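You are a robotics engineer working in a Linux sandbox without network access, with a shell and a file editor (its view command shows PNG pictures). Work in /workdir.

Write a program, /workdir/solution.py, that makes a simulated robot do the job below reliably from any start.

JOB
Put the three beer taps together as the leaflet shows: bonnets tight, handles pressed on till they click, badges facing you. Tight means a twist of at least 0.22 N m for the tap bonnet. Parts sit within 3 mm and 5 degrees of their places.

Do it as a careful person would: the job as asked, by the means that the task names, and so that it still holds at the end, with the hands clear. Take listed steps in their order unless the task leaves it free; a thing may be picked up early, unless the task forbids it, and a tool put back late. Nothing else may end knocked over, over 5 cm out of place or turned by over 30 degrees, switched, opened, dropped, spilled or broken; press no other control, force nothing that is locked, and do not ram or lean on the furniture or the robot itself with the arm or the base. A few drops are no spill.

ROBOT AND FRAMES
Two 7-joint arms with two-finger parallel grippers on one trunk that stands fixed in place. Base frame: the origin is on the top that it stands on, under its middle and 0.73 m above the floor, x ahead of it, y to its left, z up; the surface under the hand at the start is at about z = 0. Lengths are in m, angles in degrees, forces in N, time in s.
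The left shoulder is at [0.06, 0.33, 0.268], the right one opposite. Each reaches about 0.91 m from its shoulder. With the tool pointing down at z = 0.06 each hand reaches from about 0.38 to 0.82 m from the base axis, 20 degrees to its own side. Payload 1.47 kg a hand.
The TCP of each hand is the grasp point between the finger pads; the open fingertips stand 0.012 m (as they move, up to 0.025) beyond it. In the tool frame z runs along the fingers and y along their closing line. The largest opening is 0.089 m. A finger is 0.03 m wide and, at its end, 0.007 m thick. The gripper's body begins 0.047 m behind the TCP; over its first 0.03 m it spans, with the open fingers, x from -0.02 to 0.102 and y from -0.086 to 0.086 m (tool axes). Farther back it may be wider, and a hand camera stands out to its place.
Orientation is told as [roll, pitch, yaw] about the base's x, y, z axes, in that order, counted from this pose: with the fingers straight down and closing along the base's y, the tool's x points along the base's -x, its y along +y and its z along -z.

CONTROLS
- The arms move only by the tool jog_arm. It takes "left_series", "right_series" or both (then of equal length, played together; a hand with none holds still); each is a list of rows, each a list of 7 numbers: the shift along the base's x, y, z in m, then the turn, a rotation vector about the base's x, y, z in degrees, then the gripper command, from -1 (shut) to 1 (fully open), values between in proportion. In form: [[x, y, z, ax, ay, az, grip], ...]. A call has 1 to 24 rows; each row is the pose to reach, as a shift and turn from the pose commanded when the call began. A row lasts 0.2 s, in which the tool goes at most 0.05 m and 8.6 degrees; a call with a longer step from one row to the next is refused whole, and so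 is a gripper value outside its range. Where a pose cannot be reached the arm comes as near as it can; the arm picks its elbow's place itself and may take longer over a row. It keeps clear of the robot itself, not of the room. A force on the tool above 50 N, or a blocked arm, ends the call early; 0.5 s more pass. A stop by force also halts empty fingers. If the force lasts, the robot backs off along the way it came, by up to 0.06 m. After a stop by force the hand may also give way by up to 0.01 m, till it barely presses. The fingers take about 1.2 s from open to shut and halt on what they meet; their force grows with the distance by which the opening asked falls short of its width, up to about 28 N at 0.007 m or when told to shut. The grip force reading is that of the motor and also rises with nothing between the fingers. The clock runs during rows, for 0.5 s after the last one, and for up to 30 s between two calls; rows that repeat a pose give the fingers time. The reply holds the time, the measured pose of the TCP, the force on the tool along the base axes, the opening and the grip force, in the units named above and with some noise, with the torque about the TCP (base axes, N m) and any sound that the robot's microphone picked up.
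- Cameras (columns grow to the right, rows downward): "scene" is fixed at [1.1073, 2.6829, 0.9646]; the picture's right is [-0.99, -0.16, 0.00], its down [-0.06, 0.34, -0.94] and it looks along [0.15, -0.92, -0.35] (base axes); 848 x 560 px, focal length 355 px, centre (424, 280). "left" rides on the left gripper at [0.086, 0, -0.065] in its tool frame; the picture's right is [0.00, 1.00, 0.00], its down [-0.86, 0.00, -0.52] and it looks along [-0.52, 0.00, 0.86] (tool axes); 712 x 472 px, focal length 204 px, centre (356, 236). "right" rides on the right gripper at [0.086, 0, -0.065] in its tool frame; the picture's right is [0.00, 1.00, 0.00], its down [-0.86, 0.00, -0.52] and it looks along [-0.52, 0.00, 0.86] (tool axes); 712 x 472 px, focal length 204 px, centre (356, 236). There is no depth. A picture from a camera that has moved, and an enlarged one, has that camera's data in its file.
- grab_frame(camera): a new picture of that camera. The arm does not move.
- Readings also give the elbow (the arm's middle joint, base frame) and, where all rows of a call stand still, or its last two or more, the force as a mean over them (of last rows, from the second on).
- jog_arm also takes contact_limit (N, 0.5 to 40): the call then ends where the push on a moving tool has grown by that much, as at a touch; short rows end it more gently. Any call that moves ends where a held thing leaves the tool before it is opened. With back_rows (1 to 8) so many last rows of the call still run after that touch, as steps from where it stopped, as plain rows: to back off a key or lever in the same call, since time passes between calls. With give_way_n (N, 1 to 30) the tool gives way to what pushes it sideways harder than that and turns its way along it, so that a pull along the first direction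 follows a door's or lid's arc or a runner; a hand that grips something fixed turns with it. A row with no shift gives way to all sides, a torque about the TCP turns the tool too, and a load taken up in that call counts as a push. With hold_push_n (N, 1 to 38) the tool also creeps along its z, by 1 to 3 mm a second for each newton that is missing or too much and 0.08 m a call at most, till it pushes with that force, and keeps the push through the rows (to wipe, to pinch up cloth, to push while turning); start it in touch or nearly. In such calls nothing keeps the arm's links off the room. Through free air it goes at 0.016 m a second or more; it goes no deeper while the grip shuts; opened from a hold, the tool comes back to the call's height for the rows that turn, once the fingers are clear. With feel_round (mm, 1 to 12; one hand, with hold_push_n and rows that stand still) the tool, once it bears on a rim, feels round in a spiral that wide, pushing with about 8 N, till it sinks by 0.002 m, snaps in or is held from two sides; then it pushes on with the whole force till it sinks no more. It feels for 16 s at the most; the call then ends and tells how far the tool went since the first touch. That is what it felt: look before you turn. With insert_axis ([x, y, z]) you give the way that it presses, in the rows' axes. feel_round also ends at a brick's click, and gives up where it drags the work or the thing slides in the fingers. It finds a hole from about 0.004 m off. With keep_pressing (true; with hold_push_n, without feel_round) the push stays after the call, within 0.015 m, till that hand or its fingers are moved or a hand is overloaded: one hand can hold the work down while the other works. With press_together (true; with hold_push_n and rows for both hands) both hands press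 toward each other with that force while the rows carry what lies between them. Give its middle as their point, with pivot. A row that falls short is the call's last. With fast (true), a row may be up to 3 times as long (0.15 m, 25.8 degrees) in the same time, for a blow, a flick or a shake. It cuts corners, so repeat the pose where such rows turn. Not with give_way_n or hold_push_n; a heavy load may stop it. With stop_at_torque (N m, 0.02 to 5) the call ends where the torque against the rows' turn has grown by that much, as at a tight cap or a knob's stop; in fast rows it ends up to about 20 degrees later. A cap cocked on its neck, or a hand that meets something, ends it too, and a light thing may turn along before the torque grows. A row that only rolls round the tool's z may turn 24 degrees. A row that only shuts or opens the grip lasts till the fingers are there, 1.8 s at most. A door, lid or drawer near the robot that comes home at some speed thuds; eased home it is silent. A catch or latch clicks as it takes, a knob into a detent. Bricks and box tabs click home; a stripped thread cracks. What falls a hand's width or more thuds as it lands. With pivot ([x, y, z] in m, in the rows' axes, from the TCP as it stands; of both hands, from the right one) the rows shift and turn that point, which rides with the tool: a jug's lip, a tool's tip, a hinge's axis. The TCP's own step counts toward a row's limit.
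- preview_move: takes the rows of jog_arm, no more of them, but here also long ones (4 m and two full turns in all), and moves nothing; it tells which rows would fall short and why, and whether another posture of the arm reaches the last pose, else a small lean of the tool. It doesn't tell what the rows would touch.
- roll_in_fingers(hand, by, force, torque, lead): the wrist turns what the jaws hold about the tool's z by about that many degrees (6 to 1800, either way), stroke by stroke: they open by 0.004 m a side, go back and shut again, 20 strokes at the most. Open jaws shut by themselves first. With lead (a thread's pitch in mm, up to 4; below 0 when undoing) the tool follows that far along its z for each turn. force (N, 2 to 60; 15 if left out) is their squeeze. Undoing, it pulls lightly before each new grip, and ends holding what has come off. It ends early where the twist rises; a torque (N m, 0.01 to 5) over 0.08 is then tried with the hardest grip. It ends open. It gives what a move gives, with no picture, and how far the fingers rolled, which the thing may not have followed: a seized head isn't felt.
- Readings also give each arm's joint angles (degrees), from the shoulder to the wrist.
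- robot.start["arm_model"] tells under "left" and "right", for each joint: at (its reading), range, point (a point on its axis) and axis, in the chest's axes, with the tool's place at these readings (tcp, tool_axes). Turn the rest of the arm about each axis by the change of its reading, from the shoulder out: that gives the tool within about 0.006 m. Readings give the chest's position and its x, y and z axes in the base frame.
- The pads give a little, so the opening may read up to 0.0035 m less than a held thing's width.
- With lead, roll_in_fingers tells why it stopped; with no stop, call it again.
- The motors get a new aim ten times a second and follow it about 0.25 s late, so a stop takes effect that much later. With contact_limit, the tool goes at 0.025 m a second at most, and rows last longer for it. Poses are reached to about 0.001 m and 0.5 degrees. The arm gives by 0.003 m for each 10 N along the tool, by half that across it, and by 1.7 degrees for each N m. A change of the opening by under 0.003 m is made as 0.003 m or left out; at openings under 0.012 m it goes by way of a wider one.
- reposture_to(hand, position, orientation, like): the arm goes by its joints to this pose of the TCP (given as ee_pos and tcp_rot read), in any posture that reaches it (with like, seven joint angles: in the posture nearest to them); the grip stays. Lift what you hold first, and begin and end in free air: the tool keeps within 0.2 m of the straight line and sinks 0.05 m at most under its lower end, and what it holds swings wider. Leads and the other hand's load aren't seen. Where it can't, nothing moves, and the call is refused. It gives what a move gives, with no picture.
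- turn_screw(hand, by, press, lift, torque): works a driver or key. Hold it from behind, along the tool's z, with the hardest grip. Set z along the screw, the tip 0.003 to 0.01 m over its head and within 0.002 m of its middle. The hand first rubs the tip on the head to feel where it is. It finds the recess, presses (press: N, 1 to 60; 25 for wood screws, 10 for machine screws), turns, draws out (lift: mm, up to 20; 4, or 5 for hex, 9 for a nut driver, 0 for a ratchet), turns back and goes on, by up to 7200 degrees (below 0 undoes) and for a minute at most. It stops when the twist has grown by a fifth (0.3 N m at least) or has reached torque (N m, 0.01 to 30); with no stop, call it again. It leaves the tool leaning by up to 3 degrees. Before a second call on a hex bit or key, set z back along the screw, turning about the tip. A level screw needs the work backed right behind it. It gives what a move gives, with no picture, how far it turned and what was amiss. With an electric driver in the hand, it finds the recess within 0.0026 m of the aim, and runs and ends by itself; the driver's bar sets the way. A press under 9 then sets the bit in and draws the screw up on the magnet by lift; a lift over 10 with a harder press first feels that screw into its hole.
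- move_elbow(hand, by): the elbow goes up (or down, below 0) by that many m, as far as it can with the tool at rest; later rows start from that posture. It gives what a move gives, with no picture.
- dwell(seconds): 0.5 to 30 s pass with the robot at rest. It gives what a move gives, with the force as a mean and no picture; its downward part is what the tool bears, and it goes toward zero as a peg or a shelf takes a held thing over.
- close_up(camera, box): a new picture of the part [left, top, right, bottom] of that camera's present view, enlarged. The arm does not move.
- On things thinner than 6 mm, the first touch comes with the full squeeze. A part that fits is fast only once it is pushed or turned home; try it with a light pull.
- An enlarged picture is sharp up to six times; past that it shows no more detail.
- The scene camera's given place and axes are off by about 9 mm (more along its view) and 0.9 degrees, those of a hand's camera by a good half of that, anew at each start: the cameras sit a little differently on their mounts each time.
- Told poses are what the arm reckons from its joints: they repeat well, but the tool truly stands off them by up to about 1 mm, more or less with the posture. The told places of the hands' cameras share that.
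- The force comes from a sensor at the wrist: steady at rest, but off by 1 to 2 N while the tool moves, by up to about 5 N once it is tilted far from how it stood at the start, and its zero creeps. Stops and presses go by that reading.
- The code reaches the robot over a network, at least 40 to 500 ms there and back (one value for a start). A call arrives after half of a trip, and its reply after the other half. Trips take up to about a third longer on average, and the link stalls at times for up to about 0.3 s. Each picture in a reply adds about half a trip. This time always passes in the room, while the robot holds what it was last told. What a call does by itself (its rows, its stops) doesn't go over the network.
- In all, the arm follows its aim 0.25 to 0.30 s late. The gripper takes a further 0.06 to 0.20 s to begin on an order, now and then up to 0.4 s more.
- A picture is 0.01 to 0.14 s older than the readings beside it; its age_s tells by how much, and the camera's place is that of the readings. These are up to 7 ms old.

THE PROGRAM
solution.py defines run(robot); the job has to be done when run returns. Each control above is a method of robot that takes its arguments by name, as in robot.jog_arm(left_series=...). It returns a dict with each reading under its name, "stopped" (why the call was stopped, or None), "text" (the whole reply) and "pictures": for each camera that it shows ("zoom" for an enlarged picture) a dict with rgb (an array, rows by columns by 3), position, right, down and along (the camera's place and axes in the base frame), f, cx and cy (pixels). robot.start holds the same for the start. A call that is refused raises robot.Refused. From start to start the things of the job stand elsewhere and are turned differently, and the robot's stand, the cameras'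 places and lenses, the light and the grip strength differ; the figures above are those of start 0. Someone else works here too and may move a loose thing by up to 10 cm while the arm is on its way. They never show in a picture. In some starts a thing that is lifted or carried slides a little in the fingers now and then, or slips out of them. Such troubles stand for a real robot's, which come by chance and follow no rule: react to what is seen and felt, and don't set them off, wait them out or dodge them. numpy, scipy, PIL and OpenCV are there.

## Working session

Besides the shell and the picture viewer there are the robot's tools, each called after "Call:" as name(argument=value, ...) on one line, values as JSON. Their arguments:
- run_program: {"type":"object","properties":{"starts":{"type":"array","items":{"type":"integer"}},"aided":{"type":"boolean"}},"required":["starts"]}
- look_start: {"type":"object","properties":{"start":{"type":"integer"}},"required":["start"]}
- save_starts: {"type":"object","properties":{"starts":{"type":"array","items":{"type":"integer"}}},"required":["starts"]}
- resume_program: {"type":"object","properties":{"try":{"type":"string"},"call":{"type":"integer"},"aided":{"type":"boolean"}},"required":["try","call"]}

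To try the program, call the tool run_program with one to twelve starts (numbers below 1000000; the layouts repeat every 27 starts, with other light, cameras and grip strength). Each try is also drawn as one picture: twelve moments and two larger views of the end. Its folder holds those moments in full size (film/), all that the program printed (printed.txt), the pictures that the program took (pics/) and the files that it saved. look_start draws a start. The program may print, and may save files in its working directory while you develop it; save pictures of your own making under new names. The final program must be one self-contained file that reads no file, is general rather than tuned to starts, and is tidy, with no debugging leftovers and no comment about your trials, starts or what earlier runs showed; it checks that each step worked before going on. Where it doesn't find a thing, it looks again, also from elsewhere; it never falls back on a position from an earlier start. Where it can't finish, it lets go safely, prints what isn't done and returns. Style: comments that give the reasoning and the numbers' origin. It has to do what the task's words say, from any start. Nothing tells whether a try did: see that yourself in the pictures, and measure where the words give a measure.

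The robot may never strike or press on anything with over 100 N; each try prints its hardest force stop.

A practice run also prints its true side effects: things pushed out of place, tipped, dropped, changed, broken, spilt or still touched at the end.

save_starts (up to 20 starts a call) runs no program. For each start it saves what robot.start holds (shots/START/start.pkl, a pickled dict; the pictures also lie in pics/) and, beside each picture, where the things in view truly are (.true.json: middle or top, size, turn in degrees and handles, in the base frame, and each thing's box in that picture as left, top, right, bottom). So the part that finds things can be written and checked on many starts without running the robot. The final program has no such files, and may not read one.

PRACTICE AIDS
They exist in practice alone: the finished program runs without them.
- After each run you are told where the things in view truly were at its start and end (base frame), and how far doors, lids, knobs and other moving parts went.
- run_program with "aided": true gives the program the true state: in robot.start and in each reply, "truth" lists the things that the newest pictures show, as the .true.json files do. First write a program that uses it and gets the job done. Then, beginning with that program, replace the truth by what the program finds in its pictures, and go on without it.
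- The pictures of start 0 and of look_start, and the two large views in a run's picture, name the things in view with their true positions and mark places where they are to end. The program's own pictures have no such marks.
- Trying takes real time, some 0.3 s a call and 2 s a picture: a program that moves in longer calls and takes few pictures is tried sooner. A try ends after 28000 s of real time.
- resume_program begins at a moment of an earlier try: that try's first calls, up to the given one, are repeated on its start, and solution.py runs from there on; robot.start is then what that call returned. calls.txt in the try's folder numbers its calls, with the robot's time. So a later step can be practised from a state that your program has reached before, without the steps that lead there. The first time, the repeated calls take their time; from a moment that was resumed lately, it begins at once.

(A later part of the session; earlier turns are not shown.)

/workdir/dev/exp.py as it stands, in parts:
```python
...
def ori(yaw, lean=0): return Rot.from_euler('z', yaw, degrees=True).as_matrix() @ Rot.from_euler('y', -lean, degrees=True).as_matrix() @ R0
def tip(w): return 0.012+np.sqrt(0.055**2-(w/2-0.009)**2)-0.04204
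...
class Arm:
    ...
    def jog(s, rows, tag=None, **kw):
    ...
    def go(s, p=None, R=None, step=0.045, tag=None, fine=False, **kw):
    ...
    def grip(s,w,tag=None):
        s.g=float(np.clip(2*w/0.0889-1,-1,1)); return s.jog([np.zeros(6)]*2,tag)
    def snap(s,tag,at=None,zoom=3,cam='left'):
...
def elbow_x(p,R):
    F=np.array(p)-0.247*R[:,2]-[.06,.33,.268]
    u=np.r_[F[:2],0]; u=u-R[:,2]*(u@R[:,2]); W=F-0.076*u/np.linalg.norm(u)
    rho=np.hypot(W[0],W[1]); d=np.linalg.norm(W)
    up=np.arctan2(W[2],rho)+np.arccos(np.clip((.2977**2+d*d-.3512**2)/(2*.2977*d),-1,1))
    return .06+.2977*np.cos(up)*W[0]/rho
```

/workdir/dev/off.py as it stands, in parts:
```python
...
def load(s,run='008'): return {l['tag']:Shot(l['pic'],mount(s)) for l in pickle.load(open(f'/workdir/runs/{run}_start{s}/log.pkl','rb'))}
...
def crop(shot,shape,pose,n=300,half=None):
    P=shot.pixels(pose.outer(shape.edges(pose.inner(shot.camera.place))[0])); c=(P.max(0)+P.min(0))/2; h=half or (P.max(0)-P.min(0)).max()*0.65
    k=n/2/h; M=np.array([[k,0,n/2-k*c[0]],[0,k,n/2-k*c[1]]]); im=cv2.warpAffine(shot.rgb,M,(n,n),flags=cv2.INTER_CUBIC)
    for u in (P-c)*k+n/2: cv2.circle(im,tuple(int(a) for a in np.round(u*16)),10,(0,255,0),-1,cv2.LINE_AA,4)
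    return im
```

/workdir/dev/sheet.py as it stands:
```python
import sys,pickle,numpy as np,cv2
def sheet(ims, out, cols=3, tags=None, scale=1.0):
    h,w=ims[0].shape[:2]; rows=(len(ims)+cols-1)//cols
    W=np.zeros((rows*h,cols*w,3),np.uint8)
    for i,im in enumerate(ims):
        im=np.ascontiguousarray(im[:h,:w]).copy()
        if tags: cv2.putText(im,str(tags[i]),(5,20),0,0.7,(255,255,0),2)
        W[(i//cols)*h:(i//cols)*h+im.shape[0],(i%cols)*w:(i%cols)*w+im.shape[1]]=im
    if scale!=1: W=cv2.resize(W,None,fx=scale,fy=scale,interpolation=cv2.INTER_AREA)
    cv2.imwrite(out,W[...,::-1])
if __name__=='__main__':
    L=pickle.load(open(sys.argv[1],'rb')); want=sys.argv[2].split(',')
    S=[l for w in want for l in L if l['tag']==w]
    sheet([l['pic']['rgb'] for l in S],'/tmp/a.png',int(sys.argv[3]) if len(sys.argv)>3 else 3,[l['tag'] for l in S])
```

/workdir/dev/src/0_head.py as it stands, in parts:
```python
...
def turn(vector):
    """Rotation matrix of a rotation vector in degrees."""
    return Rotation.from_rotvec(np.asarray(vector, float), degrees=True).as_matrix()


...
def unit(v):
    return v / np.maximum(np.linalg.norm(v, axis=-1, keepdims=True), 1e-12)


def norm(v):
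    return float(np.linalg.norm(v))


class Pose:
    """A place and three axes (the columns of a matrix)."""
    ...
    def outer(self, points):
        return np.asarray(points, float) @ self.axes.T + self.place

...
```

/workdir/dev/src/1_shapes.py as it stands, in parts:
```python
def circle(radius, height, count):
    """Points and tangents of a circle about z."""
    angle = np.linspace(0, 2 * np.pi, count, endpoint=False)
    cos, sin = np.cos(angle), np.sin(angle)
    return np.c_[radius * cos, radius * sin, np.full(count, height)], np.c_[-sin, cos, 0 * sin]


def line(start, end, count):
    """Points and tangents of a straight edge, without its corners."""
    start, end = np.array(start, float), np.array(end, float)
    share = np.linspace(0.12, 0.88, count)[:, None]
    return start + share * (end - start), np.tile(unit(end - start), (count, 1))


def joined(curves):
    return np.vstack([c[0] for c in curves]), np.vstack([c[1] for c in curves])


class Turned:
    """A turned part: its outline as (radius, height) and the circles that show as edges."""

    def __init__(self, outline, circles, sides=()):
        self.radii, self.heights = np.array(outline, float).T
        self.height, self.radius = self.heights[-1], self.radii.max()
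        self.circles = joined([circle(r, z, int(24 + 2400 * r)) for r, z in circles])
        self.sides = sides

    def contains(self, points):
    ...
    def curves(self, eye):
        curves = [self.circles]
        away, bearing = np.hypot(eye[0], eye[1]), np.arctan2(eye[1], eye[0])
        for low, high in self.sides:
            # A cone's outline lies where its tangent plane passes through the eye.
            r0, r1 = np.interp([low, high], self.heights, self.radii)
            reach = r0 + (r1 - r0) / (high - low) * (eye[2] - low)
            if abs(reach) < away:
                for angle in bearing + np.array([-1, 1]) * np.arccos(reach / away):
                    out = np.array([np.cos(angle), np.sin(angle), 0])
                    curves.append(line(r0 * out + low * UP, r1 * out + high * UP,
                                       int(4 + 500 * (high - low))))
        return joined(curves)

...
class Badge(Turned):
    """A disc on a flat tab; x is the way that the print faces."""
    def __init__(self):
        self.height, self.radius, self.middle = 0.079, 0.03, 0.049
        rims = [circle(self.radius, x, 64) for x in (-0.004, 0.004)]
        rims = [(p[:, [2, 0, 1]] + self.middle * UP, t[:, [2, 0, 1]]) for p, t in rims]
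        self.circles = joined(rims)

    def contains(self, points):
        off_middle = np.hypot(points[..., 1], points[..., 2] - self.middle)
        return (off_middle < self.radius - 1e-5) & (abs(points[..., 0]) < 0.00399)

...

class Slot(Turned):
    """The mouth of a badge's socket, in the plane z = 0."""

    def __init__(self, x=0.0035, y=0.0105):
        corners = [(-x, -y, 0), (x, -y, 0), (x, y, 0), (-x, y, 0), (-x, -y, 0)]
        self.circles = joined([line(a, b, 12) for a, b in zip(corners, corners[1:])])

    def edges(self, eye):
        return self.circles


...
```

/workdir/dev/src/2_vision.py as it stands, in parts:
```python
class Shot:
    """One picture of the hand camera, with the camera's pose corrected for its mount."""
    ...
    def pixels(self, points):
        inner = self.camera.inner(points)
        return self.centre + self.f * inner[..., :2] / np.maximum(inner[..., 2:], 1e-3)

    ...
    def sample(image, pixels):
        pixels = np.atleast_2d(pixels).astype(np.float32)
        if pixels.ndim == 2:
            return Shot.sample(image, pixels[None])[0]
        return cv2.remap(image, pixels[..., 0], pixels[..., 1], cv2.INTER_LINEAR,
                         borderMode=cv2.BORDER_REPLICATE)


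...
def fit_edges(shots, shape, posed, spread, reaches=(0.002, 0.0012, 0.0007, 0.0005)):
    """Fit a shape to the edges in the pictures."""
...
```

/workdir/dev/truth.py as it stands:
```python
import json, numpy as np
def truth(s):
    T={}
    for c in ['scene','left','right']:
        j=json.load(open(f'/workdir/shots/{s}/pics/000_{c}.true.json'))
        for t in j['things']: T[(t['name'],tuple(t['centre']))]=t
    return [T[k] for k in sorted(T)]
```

```bash
cd /workdir; cat dev/exp.py > solution.py; cat >> solution.py <<'E'
def run(robot):
    a=Arm(robot)
    a.go([.27,.64,.33]); a.go(None,ori(-90)); a.go([.33,.85,.3])
    for w in (.0889,.034):
        a.grip(w); a.snap('g90_%d'%(w*1000),a.p+[0,0,.06],12,cam='scene')
    a.go(None,ori(-180)); a.snap('g180',a.p+[0,0,.06],12,cam='scene'); a.grip(.0889)
    def views(name,c,h,zoom,yaws=(-180,)):
        c=np.array(c); k=0
        for yaw in yaws:
            R=ori(yaw)
            for dx,dy in ((0,0),(-.03,.07),(-.03,-.07),(.04,0)):
                a.go(np.r_[c[:2],h]+R[:,0]*dx+R[:,1]*dy,R); a.jog([np.zeros(6)]*2); a.snap('%s%d'%(name,k),c,zoom); k+=1
    views('collar',[.303,.877,.015],.185,6)
    views('handle',[.237,.875,.05],.185,3.5)
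    a.go([.33,.7,.22])
    views('badge',[.401,.642,.05],.17,3,(-180,-96))
    views('slot',[.19,.64,.117],.2,4,(-90,-180))
    views('rim',[.26,.64,.106],.19,4)
    a.go([.33,.4,.2])
    views('bonnet',[.333,.31,.02],.15,5)
    R=ori(-180,20)
    for k,p in enumerate(([.27,.34,.15],[.26,.41,.15],[.26,.27,.15],[.31,.34,.15])):
        a.go(p,R); a.jog([np.zeros(6)]*2); print(a.last['left_elbow']); a.snap('seal%d'%k,[.274,.328,.013],6); a.snap('piston%d'%k,[.212,.346,.05],3.5)
    a.go([.33,.4,.2])
E
python3 - <<'E'
import sys; sys.path.insert(0,'dev')
from exp import *
for p in ([.27,.34,.15],[.26,.41,.15],[.26,.27,.15]): print(elbow_x(p,ori(-180,20)))
for p in ([.303,.38,.15],[.303,.24,.15],[.333,.31,.15],[.33,.4,.2],[.16,.57,.2],[.12,.61,.2]): print(elbow_x(p,ori(-180,0)))
E
```

```text
-0.0384370205723604
-0.03394498671410019
-0.040995919520335766
-0.09315789432038662
-0.07322478713574707
-0.06321517851263457
-0.07345699358130311
-0.0014187044178158026
0.032898551537584066
```

Call:
run_program(starts=[0])

```text
start 0: the program ran to its end; ended at 179 s after 128 calls; force stops 0; side effects: none; picture: runs/022_start0/film.png
truly, at the start (base frame, m): tap piston middle [0.196, 0.294, 0.047], turned 73.0 degrees; red seal middle [0.258, 0.275, 0.013], turned 73.0 degrees; brass collar middle [0.304, 0.822, 0.014], turned 92.0 degrees; teal badge middle [0.411, 0.732, 0.048], turned 84.0 degrees; tap piston middle [0.212, 0.346, 0.047], turned 73.0 degrees; red seal middle [0.274, 0.328, 0.013], turned 73.0 degrees; brass collar middle [0.303, 0.877, 0.014], turned 92.0 degrees; orange badge middle [0.392, 0.553, 0.048], turned 84.0 degrees; tap piston middle [0.227, 0.399, 0.047], turned 73.0 degrees; red seal middle [0.29, 0.38, 0.013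], turned 73.0 degrees; brass collar middle [0.301, 0.932, 0.014], turned 92.0 degrees; purple badge middle [0.401, 0.642, 0.048], turned 84.0 degrees; tap bonnet middle [0.316, 0.252, 0.019], turned 73.0 degrees; teal tap handle middle [0.237, 0.875, 0.049], turned 92.0 degrees; tap bonnet middle [0.333, 0.31, 0.019], turned 73.0 degrees; orange tap handle middle [0.235, 0.93, 0.049], turned 92.0 degrees
truly, at the end (base frame, m): tap piston middle [0.196, 0.294, 0.047], turned 73.0 degrees; red seal middle [0.258, 0.275, 0.013], turned 73.0 degrees; brass collar middle [0.304, 0.822, 0.014], turned 92.0 degrees; teal badge middle [0.411, 0.732, 0.048], turned 84.0 degrees; tap piston middle [0.212, 0.346, 0.047], turned 73.0 degrees; red seal middle [0.274, 0.328, 0.013], turned 73.0 degrees; brass collar middle [0.303, 0.877, 0.014], turned 92.0 degrees; orange badge middle [0.392, 0.553, 0.048], turned 84.0 degrees; tap piston middle [0.227, 0.399, 0.047], turned 73.0 degrees; red seal middle [0.29, 0.38, 0.013], turned 73.0 degrees; brass collar middle [0.301, 0.932, 0.014], turned 92.0 degrees; purple badge middle [0.401, 0.642, 0.048], turned 84.0 degrees; tap bonnet middle [0.316, 0.252, 0.019], turned 73.0 degrees; teal tap handle middle [0.237, 0.875, 0.049], turned 92.0 degrees; tap bonnet middle [0.333, 0.31, 0.019], turned 73.0 degrees; orange tap handle middle [0.235, 0.93, 0.049], turned 92.0 degrees
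[-0.031, 0.2399, 0.5371]
[-0.0149, 0.244, 0.543]
[-0.056, 0.243, 0.528]
[0.011, 0.259, 0.5529]
```

```bash
cd /workdir; python3 - <<'E'
import pickle,sys,cv2,numpy as np; sys.path.insert(0,'dev')
from sheet import sheet
L={l['tag']:l for l in pickle.load(open('runs/022_start0/log.pkl','rb'))}
ims=[]
for t in ('g90_88','g90_34','g180'):
    p=L[t]['pic']; im=p['rgb']; print(im.shape,p['f'],p['cx'],p['cy'],p['position'],L[t]['arm']['left_ee_pos'])
    ims.append(im[:,150:700])
sheet(ims,'/tmp/a.png',3)
E
```

```text
(560, 848, 3) 4240.5 -2102.1 327.8 [1.1073 2.6829 0.9646] [0.3299, 0.8502, 0.3001]
(560, 848, 3) 4240.5 -2102.1 327.8 [1.1073 2.6829 0.9646] [0.3299, 0.8502, 0.3]
(560, 848, 3) 4240.5 -2102.1 327.8 [1.1073 2.6829 0.9646] [0.3303, 0.8504, 0.3008]
```

View /tmp/a.png

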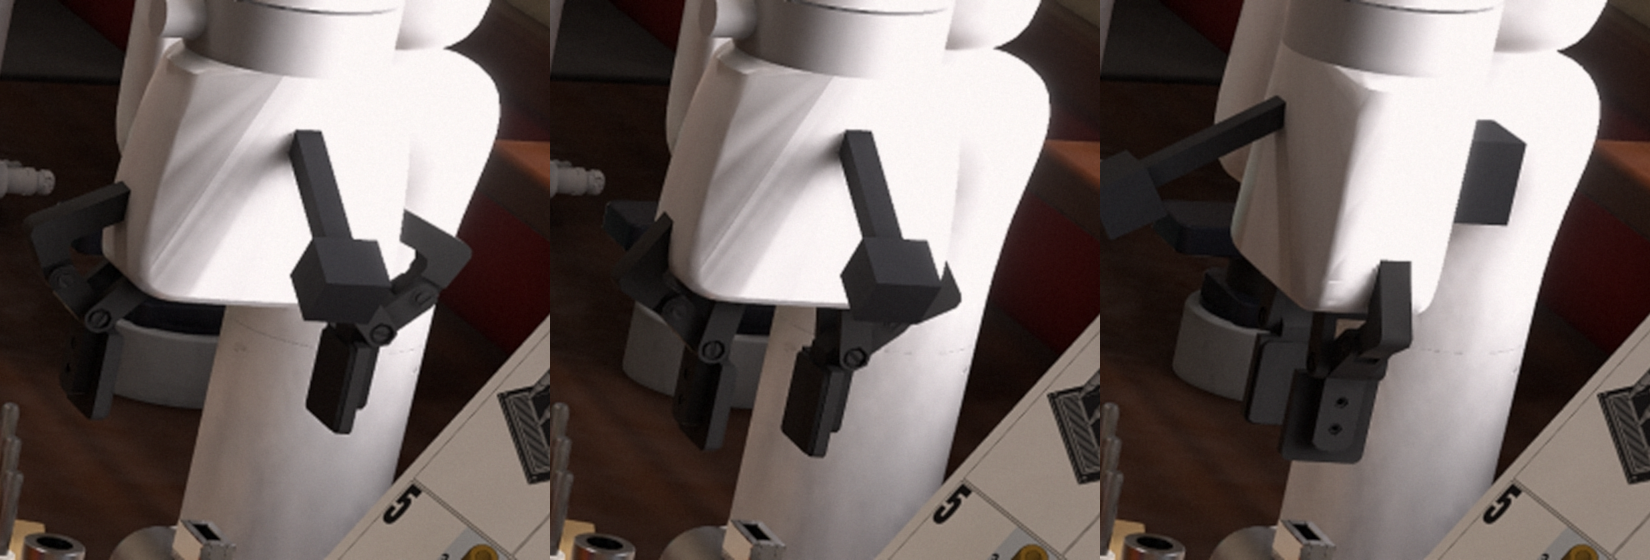

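```bash
cd /workdir; cat > /tmp/t4.py <<'E'
exec(open('/workdir/dev/off.py').read())
from exp import ori,tip
L={l['tag']:l for l in pickle.load(open('runs/022_start0/log.pkl','rb'))}
def boxes(w):
    t=tip(w); h=w/2
    one=[((-.015,h,t-.012),(.015,h+.008,t)),((-.015,h,t-.047),(.015,h+.014,t-.012)),((-.012,h,t-.058),(.012,h+.025,t-.04)),((-.012,0,-.08),(.012,.056+.35*w,t-.058))]
    out=one+[((a[0],-b[1],a[2]),(b[0],-a[1],b[2])) for a,b in one]
    return out+[((-.02,-.052,-.077),(.02,.052,-.047)),((-.055,-.055,-.2),(.045,.055,-.077)),((.04,-.018,-.12),(.11,.018,-.056))]
ims=[]
for t,w,yaw in (('g90_88',.0889,-90),('g90_34',.034,-90),('g180',.034,-180)):
    v=Shot(L[t]['pic'],Pose(np.zeros(3))); H=Pose(L[t]['arm']['left_ee_pos'],ori(yaw)); im=v.rgb.copy()
    if t=='g90_88':
        off=np.array([150+215,425])-v.pixels(H.outer([0,0,tip(w)])); print(off)
    for a,b in boxes(w):
        P=np.array(list(itertools.product(*zip(a,b)))); u=(v.pixels(H.outer(P))+off).astype(np.int32)
        cv2.polylines(im,[cv2.convexHull(u)],True,(0,255,0),1)
    ims.append(im[:,120:690])
sheet(ims,'/tmp/a.png',3)
E
python3 /tmp/t4.py
cat > /tmp/t5.py <<'E'
exec(open('/workdir/dev/off.py').read())
V=load(0,'022')
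def vs(n): return [V[k] for k in V if k.rstrip('0123456789')==n]
def circ(n,c,r,z,name=''):
    # free circle: x y z r
    class C:
        def __init__(s,r): s.c=circle(r,0,72)
        def edges(s,e): return s.c
    p,sup=fit_edges(vs(n),C(r),lambda x:Pose(np.r_[c,z]+x[:3],np.eye(3)*(1+x[3]/r)),[.002]*4,reaches=(.001,.0006,.0004,.0003))
    print(n,name,(p.place*1000).round(2),'r %.2f'%(p.axes[0,0]*r*1000),'sup %.2f'%sup)
circ('collar',[.303,.877],.005,.02); circ('collar',[.303,.877],.0093,.02)
circ('seal',[.274,.3275],.0052,.017); circ('seal',[.274,.3275],.0104,.017)
circ('bonnet',[.333,.3095],.0052,.029); circ('bonnet',[.333,.3095],.0175,.029)
circ('piston',[.212,.346],.0033,.085); circ('piston',[.212,.346],.0077,.038)
circ('rim',[.26,.64],.0084,.106); circ('rim',[.26,.64],.0135,.106)
class Rect:
    def __init__(s,a,b): s.s=Slot(a,b)
    def edges(s,e): return s.s.circles
for a,b in ((.0035,.0105),(.008,.0155)):
    p,sup=fit_edges(vs('slot'),Rect(a,b),lambda x:Pose(np.r_[.19,.64,.117]+x[:3],np.diag([1+x[3]/a,1+x[4]/b,1])),[.002]*5,reaches=(.001,.0006,.0004,.0003)); print(p.place*1000,p.axes[0,0]*a*1000,p.axes[1,1]*b*1000,sup)
ims=[]
for n,c in (('handle',[.237,.875,.008]),('badge',[.401,.642,.008]),('piston',[.212,.346,.008])):
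    p,sup=fit_edges(vs(n),SHAPES[n],lambda x:Pose(np.array(c)+x[:3],turn([0,0,-6+x[3]])),[.002]*3+[3]); print(n,p.place*1000,sup)
    ims+=[crop(v,SHAPES[n],p,480) for v in (vs(n)[1],vs(n)[-1])]
sheet(ims,'/tmp/b.png',3)
E
python3 /tmp/t5.py
```

```text
[-31.9753 -18.5078]
collar  [303.07 876.69  21.11] r 4.95 sup 0.94
collar  [303.06 876.68  20.39] r 9.98 sup 0.90
seal  [274.02 327.3   17.97] r 4.93 sup 0.68
seal  [273.84 327.43  17.74] r 10.59 sup 0.43
bonnet  [333.4  309.41  29.92] r 5.32 sup 0.66
bonnet  [333.42 309.42  29.18] r 17.46 sup 0.67
piston  [212.05 345.99  86.07] r 3.29 sup 0.82
piston  [211.66 346.08  38.38] r 8.04 sup 0.69
rim  [260.07 639.96 106.01] r 8.42 sup 0.84
rim  [260.21 639.97 106.23] r 13.40 sup 0.77
[190.256 639.944 116.775] 3.7888907124345925 10.723187451044815 0.5572916666666666
[190.304 640.028 117.065] 7.374419049553866 15.88400688702674 0.5755208333333334
handle [237.266 874.724   9.222] 0.551829268292683
badge [401.325 641.975   9.145] 0.3914081145584726
piston [211.724 346.062   8.887] 0.6209386281588448
```

View /tmp/a.png

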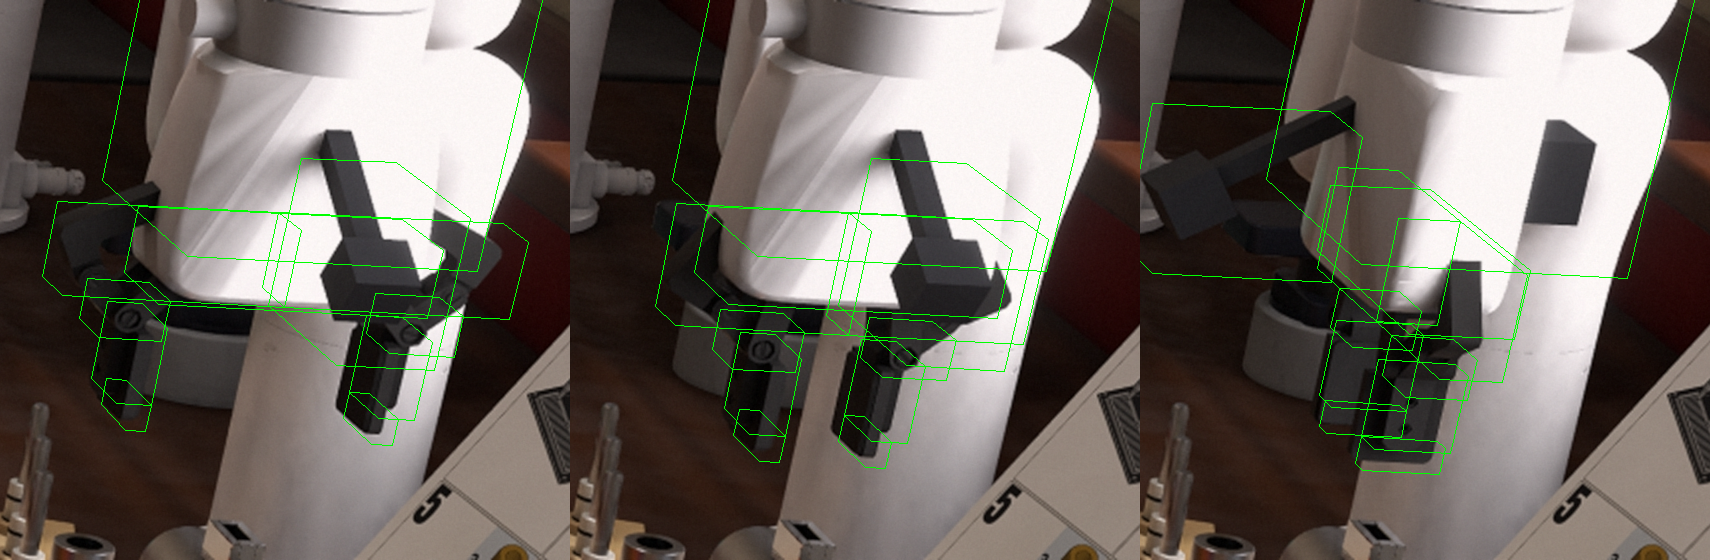

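View /tmp/b.png

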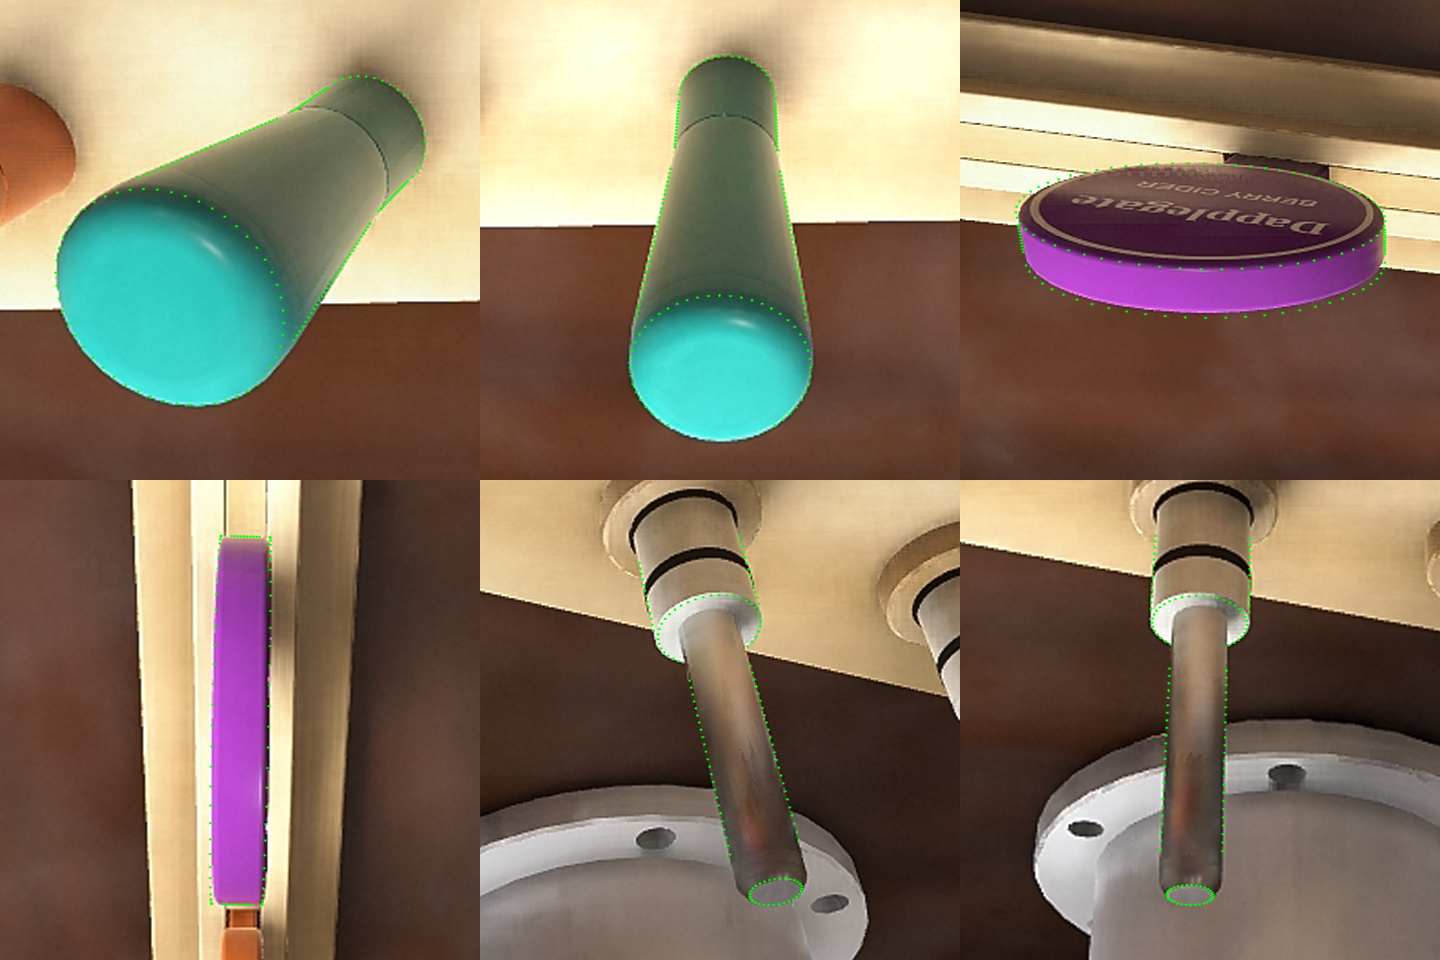

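```bash
cd /workdir/dev; python3 - <<'E'
s=open('src/1_shapes.py').read()
s=s.replace('''    def __init__(self, outline, circles, sides=()):
        self.radii, self.heights = np.array(outline, float).T
        self.height, self.radius = self.heights[-1], self.radii.max()
        self.circles = joined([circle(r, z, int(24 + 2400 * r)) for r, z in circles])
        self.sides = sides
''','''    def __init__(self, outline, circles, brims=(), sides=()):
        self.radii, self.heights = np.array(outline, float).T
        self.height, self.radius = self.heights[-1], self.radii.max()
        self.circles = [circle(r, z, int(24 + 2400 * r)) for r, z in circles]
        self.brims = [circle(r, z, int(24 + 2400 * r)) for r, z in brims]
        self.sides = sides
''')
s=s.replace('''        curves = [self.circles]
        away, bearing = np.hypot(eye[0], eye[1]), np.arctan2(eye[1], eye[0])
''','''        curves = list(self.circles)
        for points, tangents in self.brims:
            far = ((eye - points)[:, :2] * points[:, :2]).sum(axis=1) < 0
            curves.append((points[far], tangents[far]))
        away, bearing = np.hypot(eye[0], eye[1]), np.arctan2(eye[1], eye[0])
''')
s=s.replace('''        rims = [circle(self.radius, x, 64) for x in (-0.004, 0.004)]
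        rims = [(p[:, [2, 0, 1]] + self.middle * UP, t[:, [2, 0, 1]]) for p, t in rims]
        self.circles = joined(rims)
''','''        rims = [circle(0.0297, x, 64) for x in (-0.0037, 0.0037)]
        self.circles = [(p[:, [2, 0, 1]] + self.middle * UP, t[:, [2, 0, 1]]) for p, t in rims]
''')
s=s.replace("(off_middle < self.radius - 1e-5) & (abs(points[..., 0]) < 0.00399)","(off_middle < 0.0296) & (abs(points[..., 0]) < 0.0036)")
s=s.replace('''        curves = [self.circles]
        away = np.hypot(eye[1]''','''        curves = list(self.circles)
        away = np.hypot(eye[1]''')
i=s.index('class Slot')
s=s[:i]+'''class Socket:
    """The top of a badge's socket: its slot and its outer edge, in the plane z = 0."""

    def __init__(self):
        curves = []
        for x, y in ((0.0037, 0.0107), (0.0075, 0.0157)):
            corners = [(-x, -y, 0), (x, -y, 0), (x, y, 0), (-x, y, 0), (-x, -y, 0)]
            curves += [line(a, b, 12) for a, b in zip(corners, corners[1:])]
        self.curves = joined(curves)

    def edges(self, _eye):
        return self.curves


SHAPES = {
    'piston': Turned([(0.008, 0), (0.008, 0.0294), (0.0045, 0.03), (0.0045, 0.075),
                      (0.0033, 0.077)],
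                     circles=[(0.008, 0.009), (0.008, 0.021), (0.008, 0.023), (0.0033, 0.077)],
                     brims=[(0.008, 0.0294)], sides=[(0.01, 0.0294), (0.034, 0.075)]),
    'seal': Turned([(0.011, 0), (0.011, 0.0085), (0.0105, 0.009)],
                   circles=[(0.011, 0.0004), (0.005, 0.009)], brims=[(0.011, 0.0085)],
                   sides=[(0, 0.0085)]),
    'bonnet': Turned([(0.0175, 0), (0.0175, 0.0203), (0.0168, 0.021)],
                     circles=[(0.017, 0.021), (0.0053, 0.021)]),
    'collar': Turned([(0.01, 0), (0.01, 0.0113), (0.0093, 0.012)],
                     circles=[(0.01, 0.0005), (0.005, 0.012)], brims=[(0.01, 0.0113)],
                     sides=[(0, 0.0113)]),
    'handle': Turned([(0.0087, 0), (0.0087, 0.022), (0.0125, 0.077), (0.0115, 0.080),
                      (0.009, 0.082)],
                     circles=[(0.0087, 0)], brims=[(0.0121, 0.079)],
                     sides=[(0, 0.022), (0.022, 0.077)]),
    'badge': Badge(),
    'rim': Turned([(0.0134, -0.001), (0.0134, 0)], circles=[(0.0134, 0), (0.0084, 0)]),
    'socket': Socket(),
}

'''
open('src/1_shapes.py','w').write(s)
E
cat > /tmp/t6.py <<'E'
exec(open('/workdir/dev/off.py').read())
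from exp import rpy2R
V=load(0,'022')
def vs(n): return [V[k] for k in V if k.rstrip('0123456789')==n]
ims=[]
for n,c in (('piston',[.212,.346,.008]),('seal',[.274,.3275,.008]),('bonnet',[.333,.3095,.008]),('collar',[.303,.877,.008]),('handle',[.237,.875,.008]),('badge',[.401,.642,.008])):
    for sel in ((0,1,2,3),(0,1),(0,2),(0,),(3,)):
        p,sup=fit_edges([vs(n)[i] for i in sel],SHAPES[n],lambda x:Pose(np.array(c)+x[:3],turn([0,0,-6+x[3]])),[.002]*3+[3]); print(n,sel,(p.place*1000).round(2),'%.2f'%sup)
        if len(sel)==4: ims+=[crop(vs(n)[1],SHAPES[n],p,480)]
sheet(ims,'/tmp/b.png',3)
E
python3 /tmp/t6.py
```

```text
piston (0, 1, 2, 3) [211.69 346.06   7.86] 0.54
piston (0, 1) [211.53 346.03   7.75] 0.56
piston (0, 2) [212.35 345.94   8.43] 0.50
piston (0,) [213.98 345.9   10.18] 0.77
piston (3,) [214.18 345.93  10.11] 0.74
seal (0, 1, 2, 3) [274.06 327.31   8.93] 0.83
seal (0, 1) [273.89 327.26   8.73] 0.97
seal (0, 2) [274.23 327.28   8.95] 0.99
seal (0,) [273.57 327.23   7.94] 0.99
seal (3,) [273.09 327.22   7.92] 1.00
bonnet (0, 1, 2, 3) [333.37 309.43   8.93] 0.68
bonnet (0, 1) [333.38 309.38   9.2 ] 0.67
bonnet (0, 2) [333.41 309.52   9.37] 0.75
bonnet (0,) [335.45 309.39  13.13] 0.79
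bonnet (3,) [336.69 309.43  12.82] 0.74
collar (0, 1, 2, 3) [303.07 876.69   9.12] 0.85
collar (0, 1) [303.06 876.68   9.04] 0.83
collar (0, 2) [303.07 876.67   8.94] 0.88
collar (0,) [302.67 876.69   7.9 ] 0.86
collar (3,) [302.13 876.71   7.52] 0.82
handle (0, 1, 2, 3) [237.28 874.73   9.39] 0.59
handle (0, 1) [237.34 874.68   9.55] 0.62
handle (0, 2) [237.32 874.83   9.45] 0.59
handle (0,) [237.76 874.72  10.31] 0.75
handle (3,) [237.66 874.68   9.95] 0.68
badge (0, 1, 2, 3) [401.32 641.99   9.11] 0.54
badge (0, 1) [401.59 642.01   9.46] 0.54
badge (0, 2) [401.22 642.04   9.2 ] 0.55
badge (0,) [401.66 642.06   9.74] 0.82
badge (3,) [401.39 642.01   9.12] 0.76
```

View /tmp/b.png

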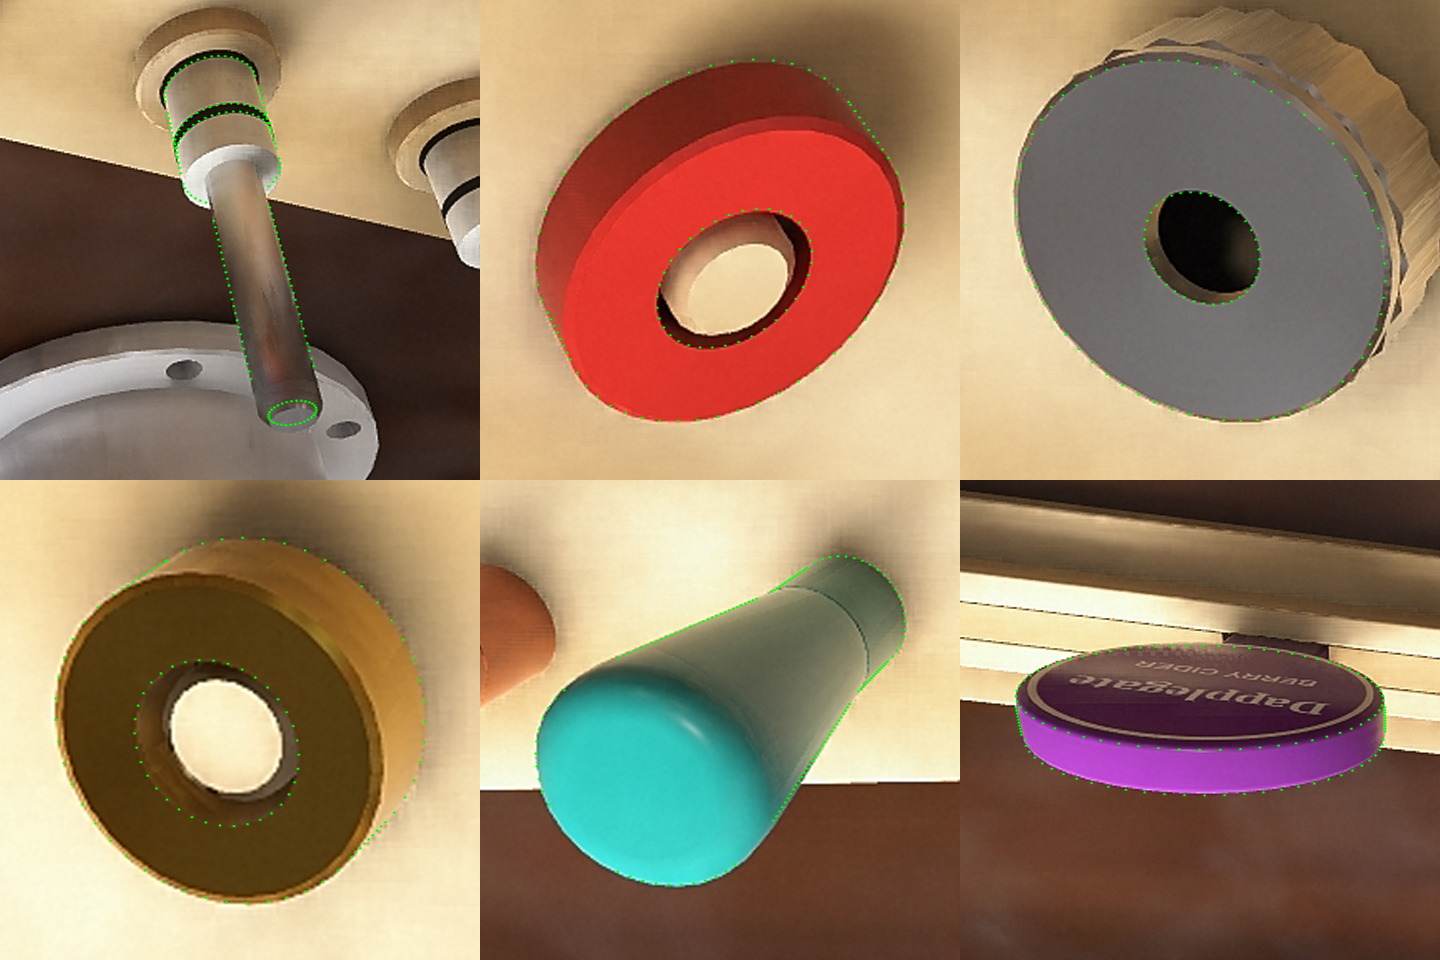

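```bash
cd /workdir; cat > /tmp/t7.py <<'E'
exec(open('/workdir/dev/off.py').read())
V=load(0,'022')
def vs(n): return [V[k] for k in V if k.rstrip('0123456789')==n]
def radial(n,c,z,rs,far=None):
    # mean gradient across circles of radius rs at height z
    out=[]
    for v in vs(n):
        a=np.linspace(0,2*np.pi,180,endpoint=False); e=np.c_[np.cos(a),np.sin(a),0*a]; d=unit((v.camera.place-c)*[1,1,0])
        if far is not None: e=e[(e@d)*(-1 if far else 1)>0.3]
        P=c+z*UP+rs[None,:,None]*e[:,None]; pr=v.sample(v.soft,v.pixels(P)); out.append(np.linalg.norm(np.gradient(pr,axis=1),axis=2).mean(0))
    g=np.mean(out,0); pk=[(round(rs[i]*1000,2),round(float(g[i]),1)) for i in range(1,len(g)-1) if g[i]>g[i-1] and g[i]>=g[i+1] and g[i]>0.3*g.max()]
    print(n,'z',z,'far',far,[(float(a),b) for a,b in pk])
c=np.array([.21205,.34599,.00905])
zs=np.arange(0.003,.033,.00005); G=[]
for v in vs('piston'):
    d=unit((v.camera.place-c)*[1,1,0]); P=c+d*.008+zs[:,None]*UP; g=np.gradient(v.sample(v.soft,v.pixels(P)).mean(1))
    print([(round(float(zs[i]*1000),2),round(float(g[i]),1)) for i in range(1,len(g)-1) if abs(g[i])>abs(g[i-1]) and abs(g[i])>=abs(g[i+1]) and abs(g[i])>1.2])
rs=np.arange(.002,.02,.00004)
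radial('piston',c,.077,rs[rs<.005]); radial('piston',c,.0294,rs[(rs>.006)&(rs<.01)],True); radial('piston',c,.03,rs[(rs>.006)&(rs<.01)],False)
for v in vs('piston'):
    d=unit((v.camera.place-c)*[1,1,0]); s=np.cross(UP,d); ys=np.arange(-.01,.01,.00004)
    for z0,z1 in ((.012,.019),(.04,.07)):
        P=c+np.linspace(z0,z1,20)[:,None,None]*UP+ys[None,:,None]*s; g=np.linalg.norm(np.gradient(v.sample(v.soft,v.pixels(P)),axis=1),axis=2).mean(0)
        print(z0,[(round(float(ys[i]*1000),2),round(float(g[i]),1)) for i in range(1,len(g)-1) if g[i]>g[i-1] and g[i]>=g[i+1] and g[i]>.4*g.max()])
c=np.array([.3334,.30941,.00895]); radial('bonnet',c,.021,rs[rs<.007]); radial('bonnet',c,.021,rs[rs>.015],True); radial('bonnet',c,.021,rs[rs>.015],False); radial('bonnet',c,.0203,rs[rs>.015],True)
c=np.array([.27404,.3273,.00895]); radial('seal',c,.009,rs[rs<.007]); radial('seal',c,.0085,rs[(rs>.009)&(rs<.013)],True); radial('seal',c,.0004,rs[(rs>.009)&(rs<.013)],False)
c=np.array([.30307,.87669,.0091]); radial('collar',c,.012,rs[rs<.007]); radial('collar',c,.0113,rs[(rs>.009)&(rs<.013)],True); radial('collar',c,.0005,rs[(rs>.009)&(rs<.013)],False)
c=np.array([.23728,.87473,.0091]); radial('handle',c,0,rs[(rs>.007)&(rs<.011)],False); radial('handle',c,.079,rs[(rs>.01)&(rs<.014)],True)
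v=vs('handle')[3]; d=unit((v.camera.place-c)*[1,1,0]); s=np.cross(UP,d); ys=np.arange(-.016,.016,.00004)
for z0 in (.003,.01,.018,.024,.03,.04,.05,.06,.07,.075):
    P=c+np.linspace(z0-.001,z0+.001,5)[:,None,None]*UP+ys[None,:,None]*s; g=np.linalg.norm(np.gradient(v.sample(v.soft,v.pixels(P)),axis=1),axis=2).mean(0)
    h=len(ys)//2; print(z0,round(ys[g[:h].argmax()]*1000,2),round(ys[h+g[h:].argmax()]*1000,2))
E
python3 /tmp/t7.py
```

```text
[(6.0, -5.6), (6.2, -6.4), (6.3, -5.6), (6.45, -6.3), (6.6, -5.5), (6.7, -6.3), (7.85, 4.4), (8.0, 4.4), (8.25, 5.3), (8.4, 5.3), (8.55, 4.7), (19.4, -2.6), (19.7, -8.3), (19.8, -8.3), (20.0, -8.3), (20.35, -2.3), (22.2, 8.5), (22.35, 8.5), (22.45, 8.5), (22.65, 1.9), (22.85, 1.9), (29.3, 3.1), (29.4, 3.4), (29.55, 3.1), (29.8, 1.9), (29.95, 1.6), (32.75, -1.3), (32.85, -1.4)]
[(6.35, -6.1), (6.5, -6.5), (6.65, -7.8), (6.75, -8.4), (6.9, -8.6), (7.15, -1.6), (7.3, -1.4), (8.0, 2.5), (8.15, 2.7), (8.45, 6.8), (8.6, 6.9), (8.95, 1.5), (9.1, 1.3), (19.9, -5.6), (20.2, -6.8), (22.25, 7.5), (22.45, 7.7), (29.3, 1.3), (29.85, 5.6), (30.05, 1.8), (30.25, 1.6), (32.75, -1.4)]
[(5.75, -2.9), (6.1, -6.9), (6.25, -7.8), (6.6, -2.2), (6.75, -1.9), (7.55, 1.9), (7.7, 2.1), (7.95, 6.5), (8.1, 6.5), (8.2, 5.7), (8.4, 2.5), (8.55, 2.3), (19.4, -3.4), (19.75, -8.5), (19.85, -8.1), (21.8, 6.7), (22.05, 7.7), (22.4, 5.4)]
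[(6.05, -2.6), (6.25, -2.6), (6.6, -7.7), (6.8, -7.7), (7.2, -2.9), (7.85, 1.8), (8.05, 2.0), (8.4, 6.1), (8.6, 7.0), (8.9, 1.6), (9.05, 1.6), (19.8, -6.2), (19.95, -6.2), (20.2, -5.5), (20.4, -5.5), (21.85, 2.2), (22.3, 8.4), (22.4, 8.4), (22.55, 8.4), (22.85, 2.8), (29.35, 1.9), (29.5, 1.9), (29.65, 2.4), (29.8, 2.6), (32.1, -2.1), (32.25, -2.1), (32.35, -2.1)]
piston z 0.077 far None [(3.28, 4.2)]
piston z 0.0294 far True [(8.16, 5.1)]
piston z 0.03 far False [(8.4, 3.9)]
0.012 [(-8.16, 6.2), (-7.92, 5.7), (-7.76, 5.6), (-7.56, 4.6), (-7.28, 4.3), (-7.2, 4.2), (-6.92, 3.5), (6.12, 2.9), (6.36, 3.2), (6.52, 3.3), (6.68, 3.7), (6.84, 3.7), (7.0, 4.2), (7.24, 5.7), (7.4, 5.8), (7.56, 6.2), (7.8, 5.0), (8.04, 6.5)]
0.04 [(-4.48, 8.2), (4.52, 4.3)]
0.012 [(-7.68, 5.8), (-7.52, 5.0), (-7.32, 4.2), (-7.2, 4.0), (-7.0, 3.9), (-6.8, 3.9), (-6.32, 2.7), (-5.96, 2.7), (5.84, 2.9), (6.16, 3.2), (6.52, 3.8), (6.88, 4.0), (7.28, 5.2), (7.64, 6.4), (8.16, 6.6)]
0.04 [(-4.24, 7.8), (4.84, 4.0)]
0.012 [(-7.96, 6.7), (-7.88, 6.5), (-7.76, 5.9), (-7.64, 5.3), (-7.4, 4.4), (-7.32, 4.6), (-7.2, 4.3), (-6.84, 3.7), (-6.76, 3.3), (-6.48, 3.0), (-6.4, 3.2), (6.72, 3.0), (6.84, 3.0), (6.96, 3.3), (7.36, 5.3), (7.8, 6.2), (7.96, 5.9)]
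0.04 [(-4.52, 2.0), (-4.08, 2.4), (4.36, 3.9)]
0.012 [(-8.04, 6.1), (-7.88, 6.2), (-7.68, 4.8), (-7.6, 4.8), (-7.16, 2.8), (6.44, 2.7), (6.52, 2.5), (6.72, 2.9), (7.04, 3.6), (7.28, 4.1), (7.4, 4.5), (7.52, 4.3), (7.6, 4.4), (7.72, 5.1), (8.0, 3.8), (8.24, 2.7)]
0.04 [(-4.44, 7.2), (4.48, 5.6)]
bonnet z 0.021 far None [(5.32, 9.8)]
bonnet z 0.021 far True [(16.96, 5.6), (17.16, 6.2)]
bonnet z 0.021 far False [(16.92, 2.5), (17.6, 5.6), (18.12, 2.8), (18.2, 2.8), (18.64, 3.3), (19.12, 2.1), (19.44, 1.7)]
bonnet z 0.0203 far True [(17.44, 7.6)]
seal z 0.009 far None [(3.96, 11.5), (4.92, 11.9)]
seal z 0.0085 far True [(10.88, 12.0)]
seal z 0.0004 far False [(10.96, 6.6)]
collar z 0.012 far None [(2.76, 6.2), (3.4, 4.1), (4.08, 5.9), (4.96, 5.3)]
collar z 0.0113 far True [(10.0, 13.4)]
collar z 0.0005 far False [(9.96, 2.4), (10.92, 0.9)]
handle z 0 far False [(8.72, 3.7)]
handle z 0.079 far True [(12.36, 9.4)]
0.003 -8.92 8.64
0.01 -8.88 8.68
0.018 -9.04 8.84
0.024 -9.28 8.96
0.03 -9.4 9.48
0.04 -10.16 10.12
0.05 -11.24 11.24
0.06 -11.92 11.96
0.07 -12.52 12.52
0.075 -12.72 12.56
```

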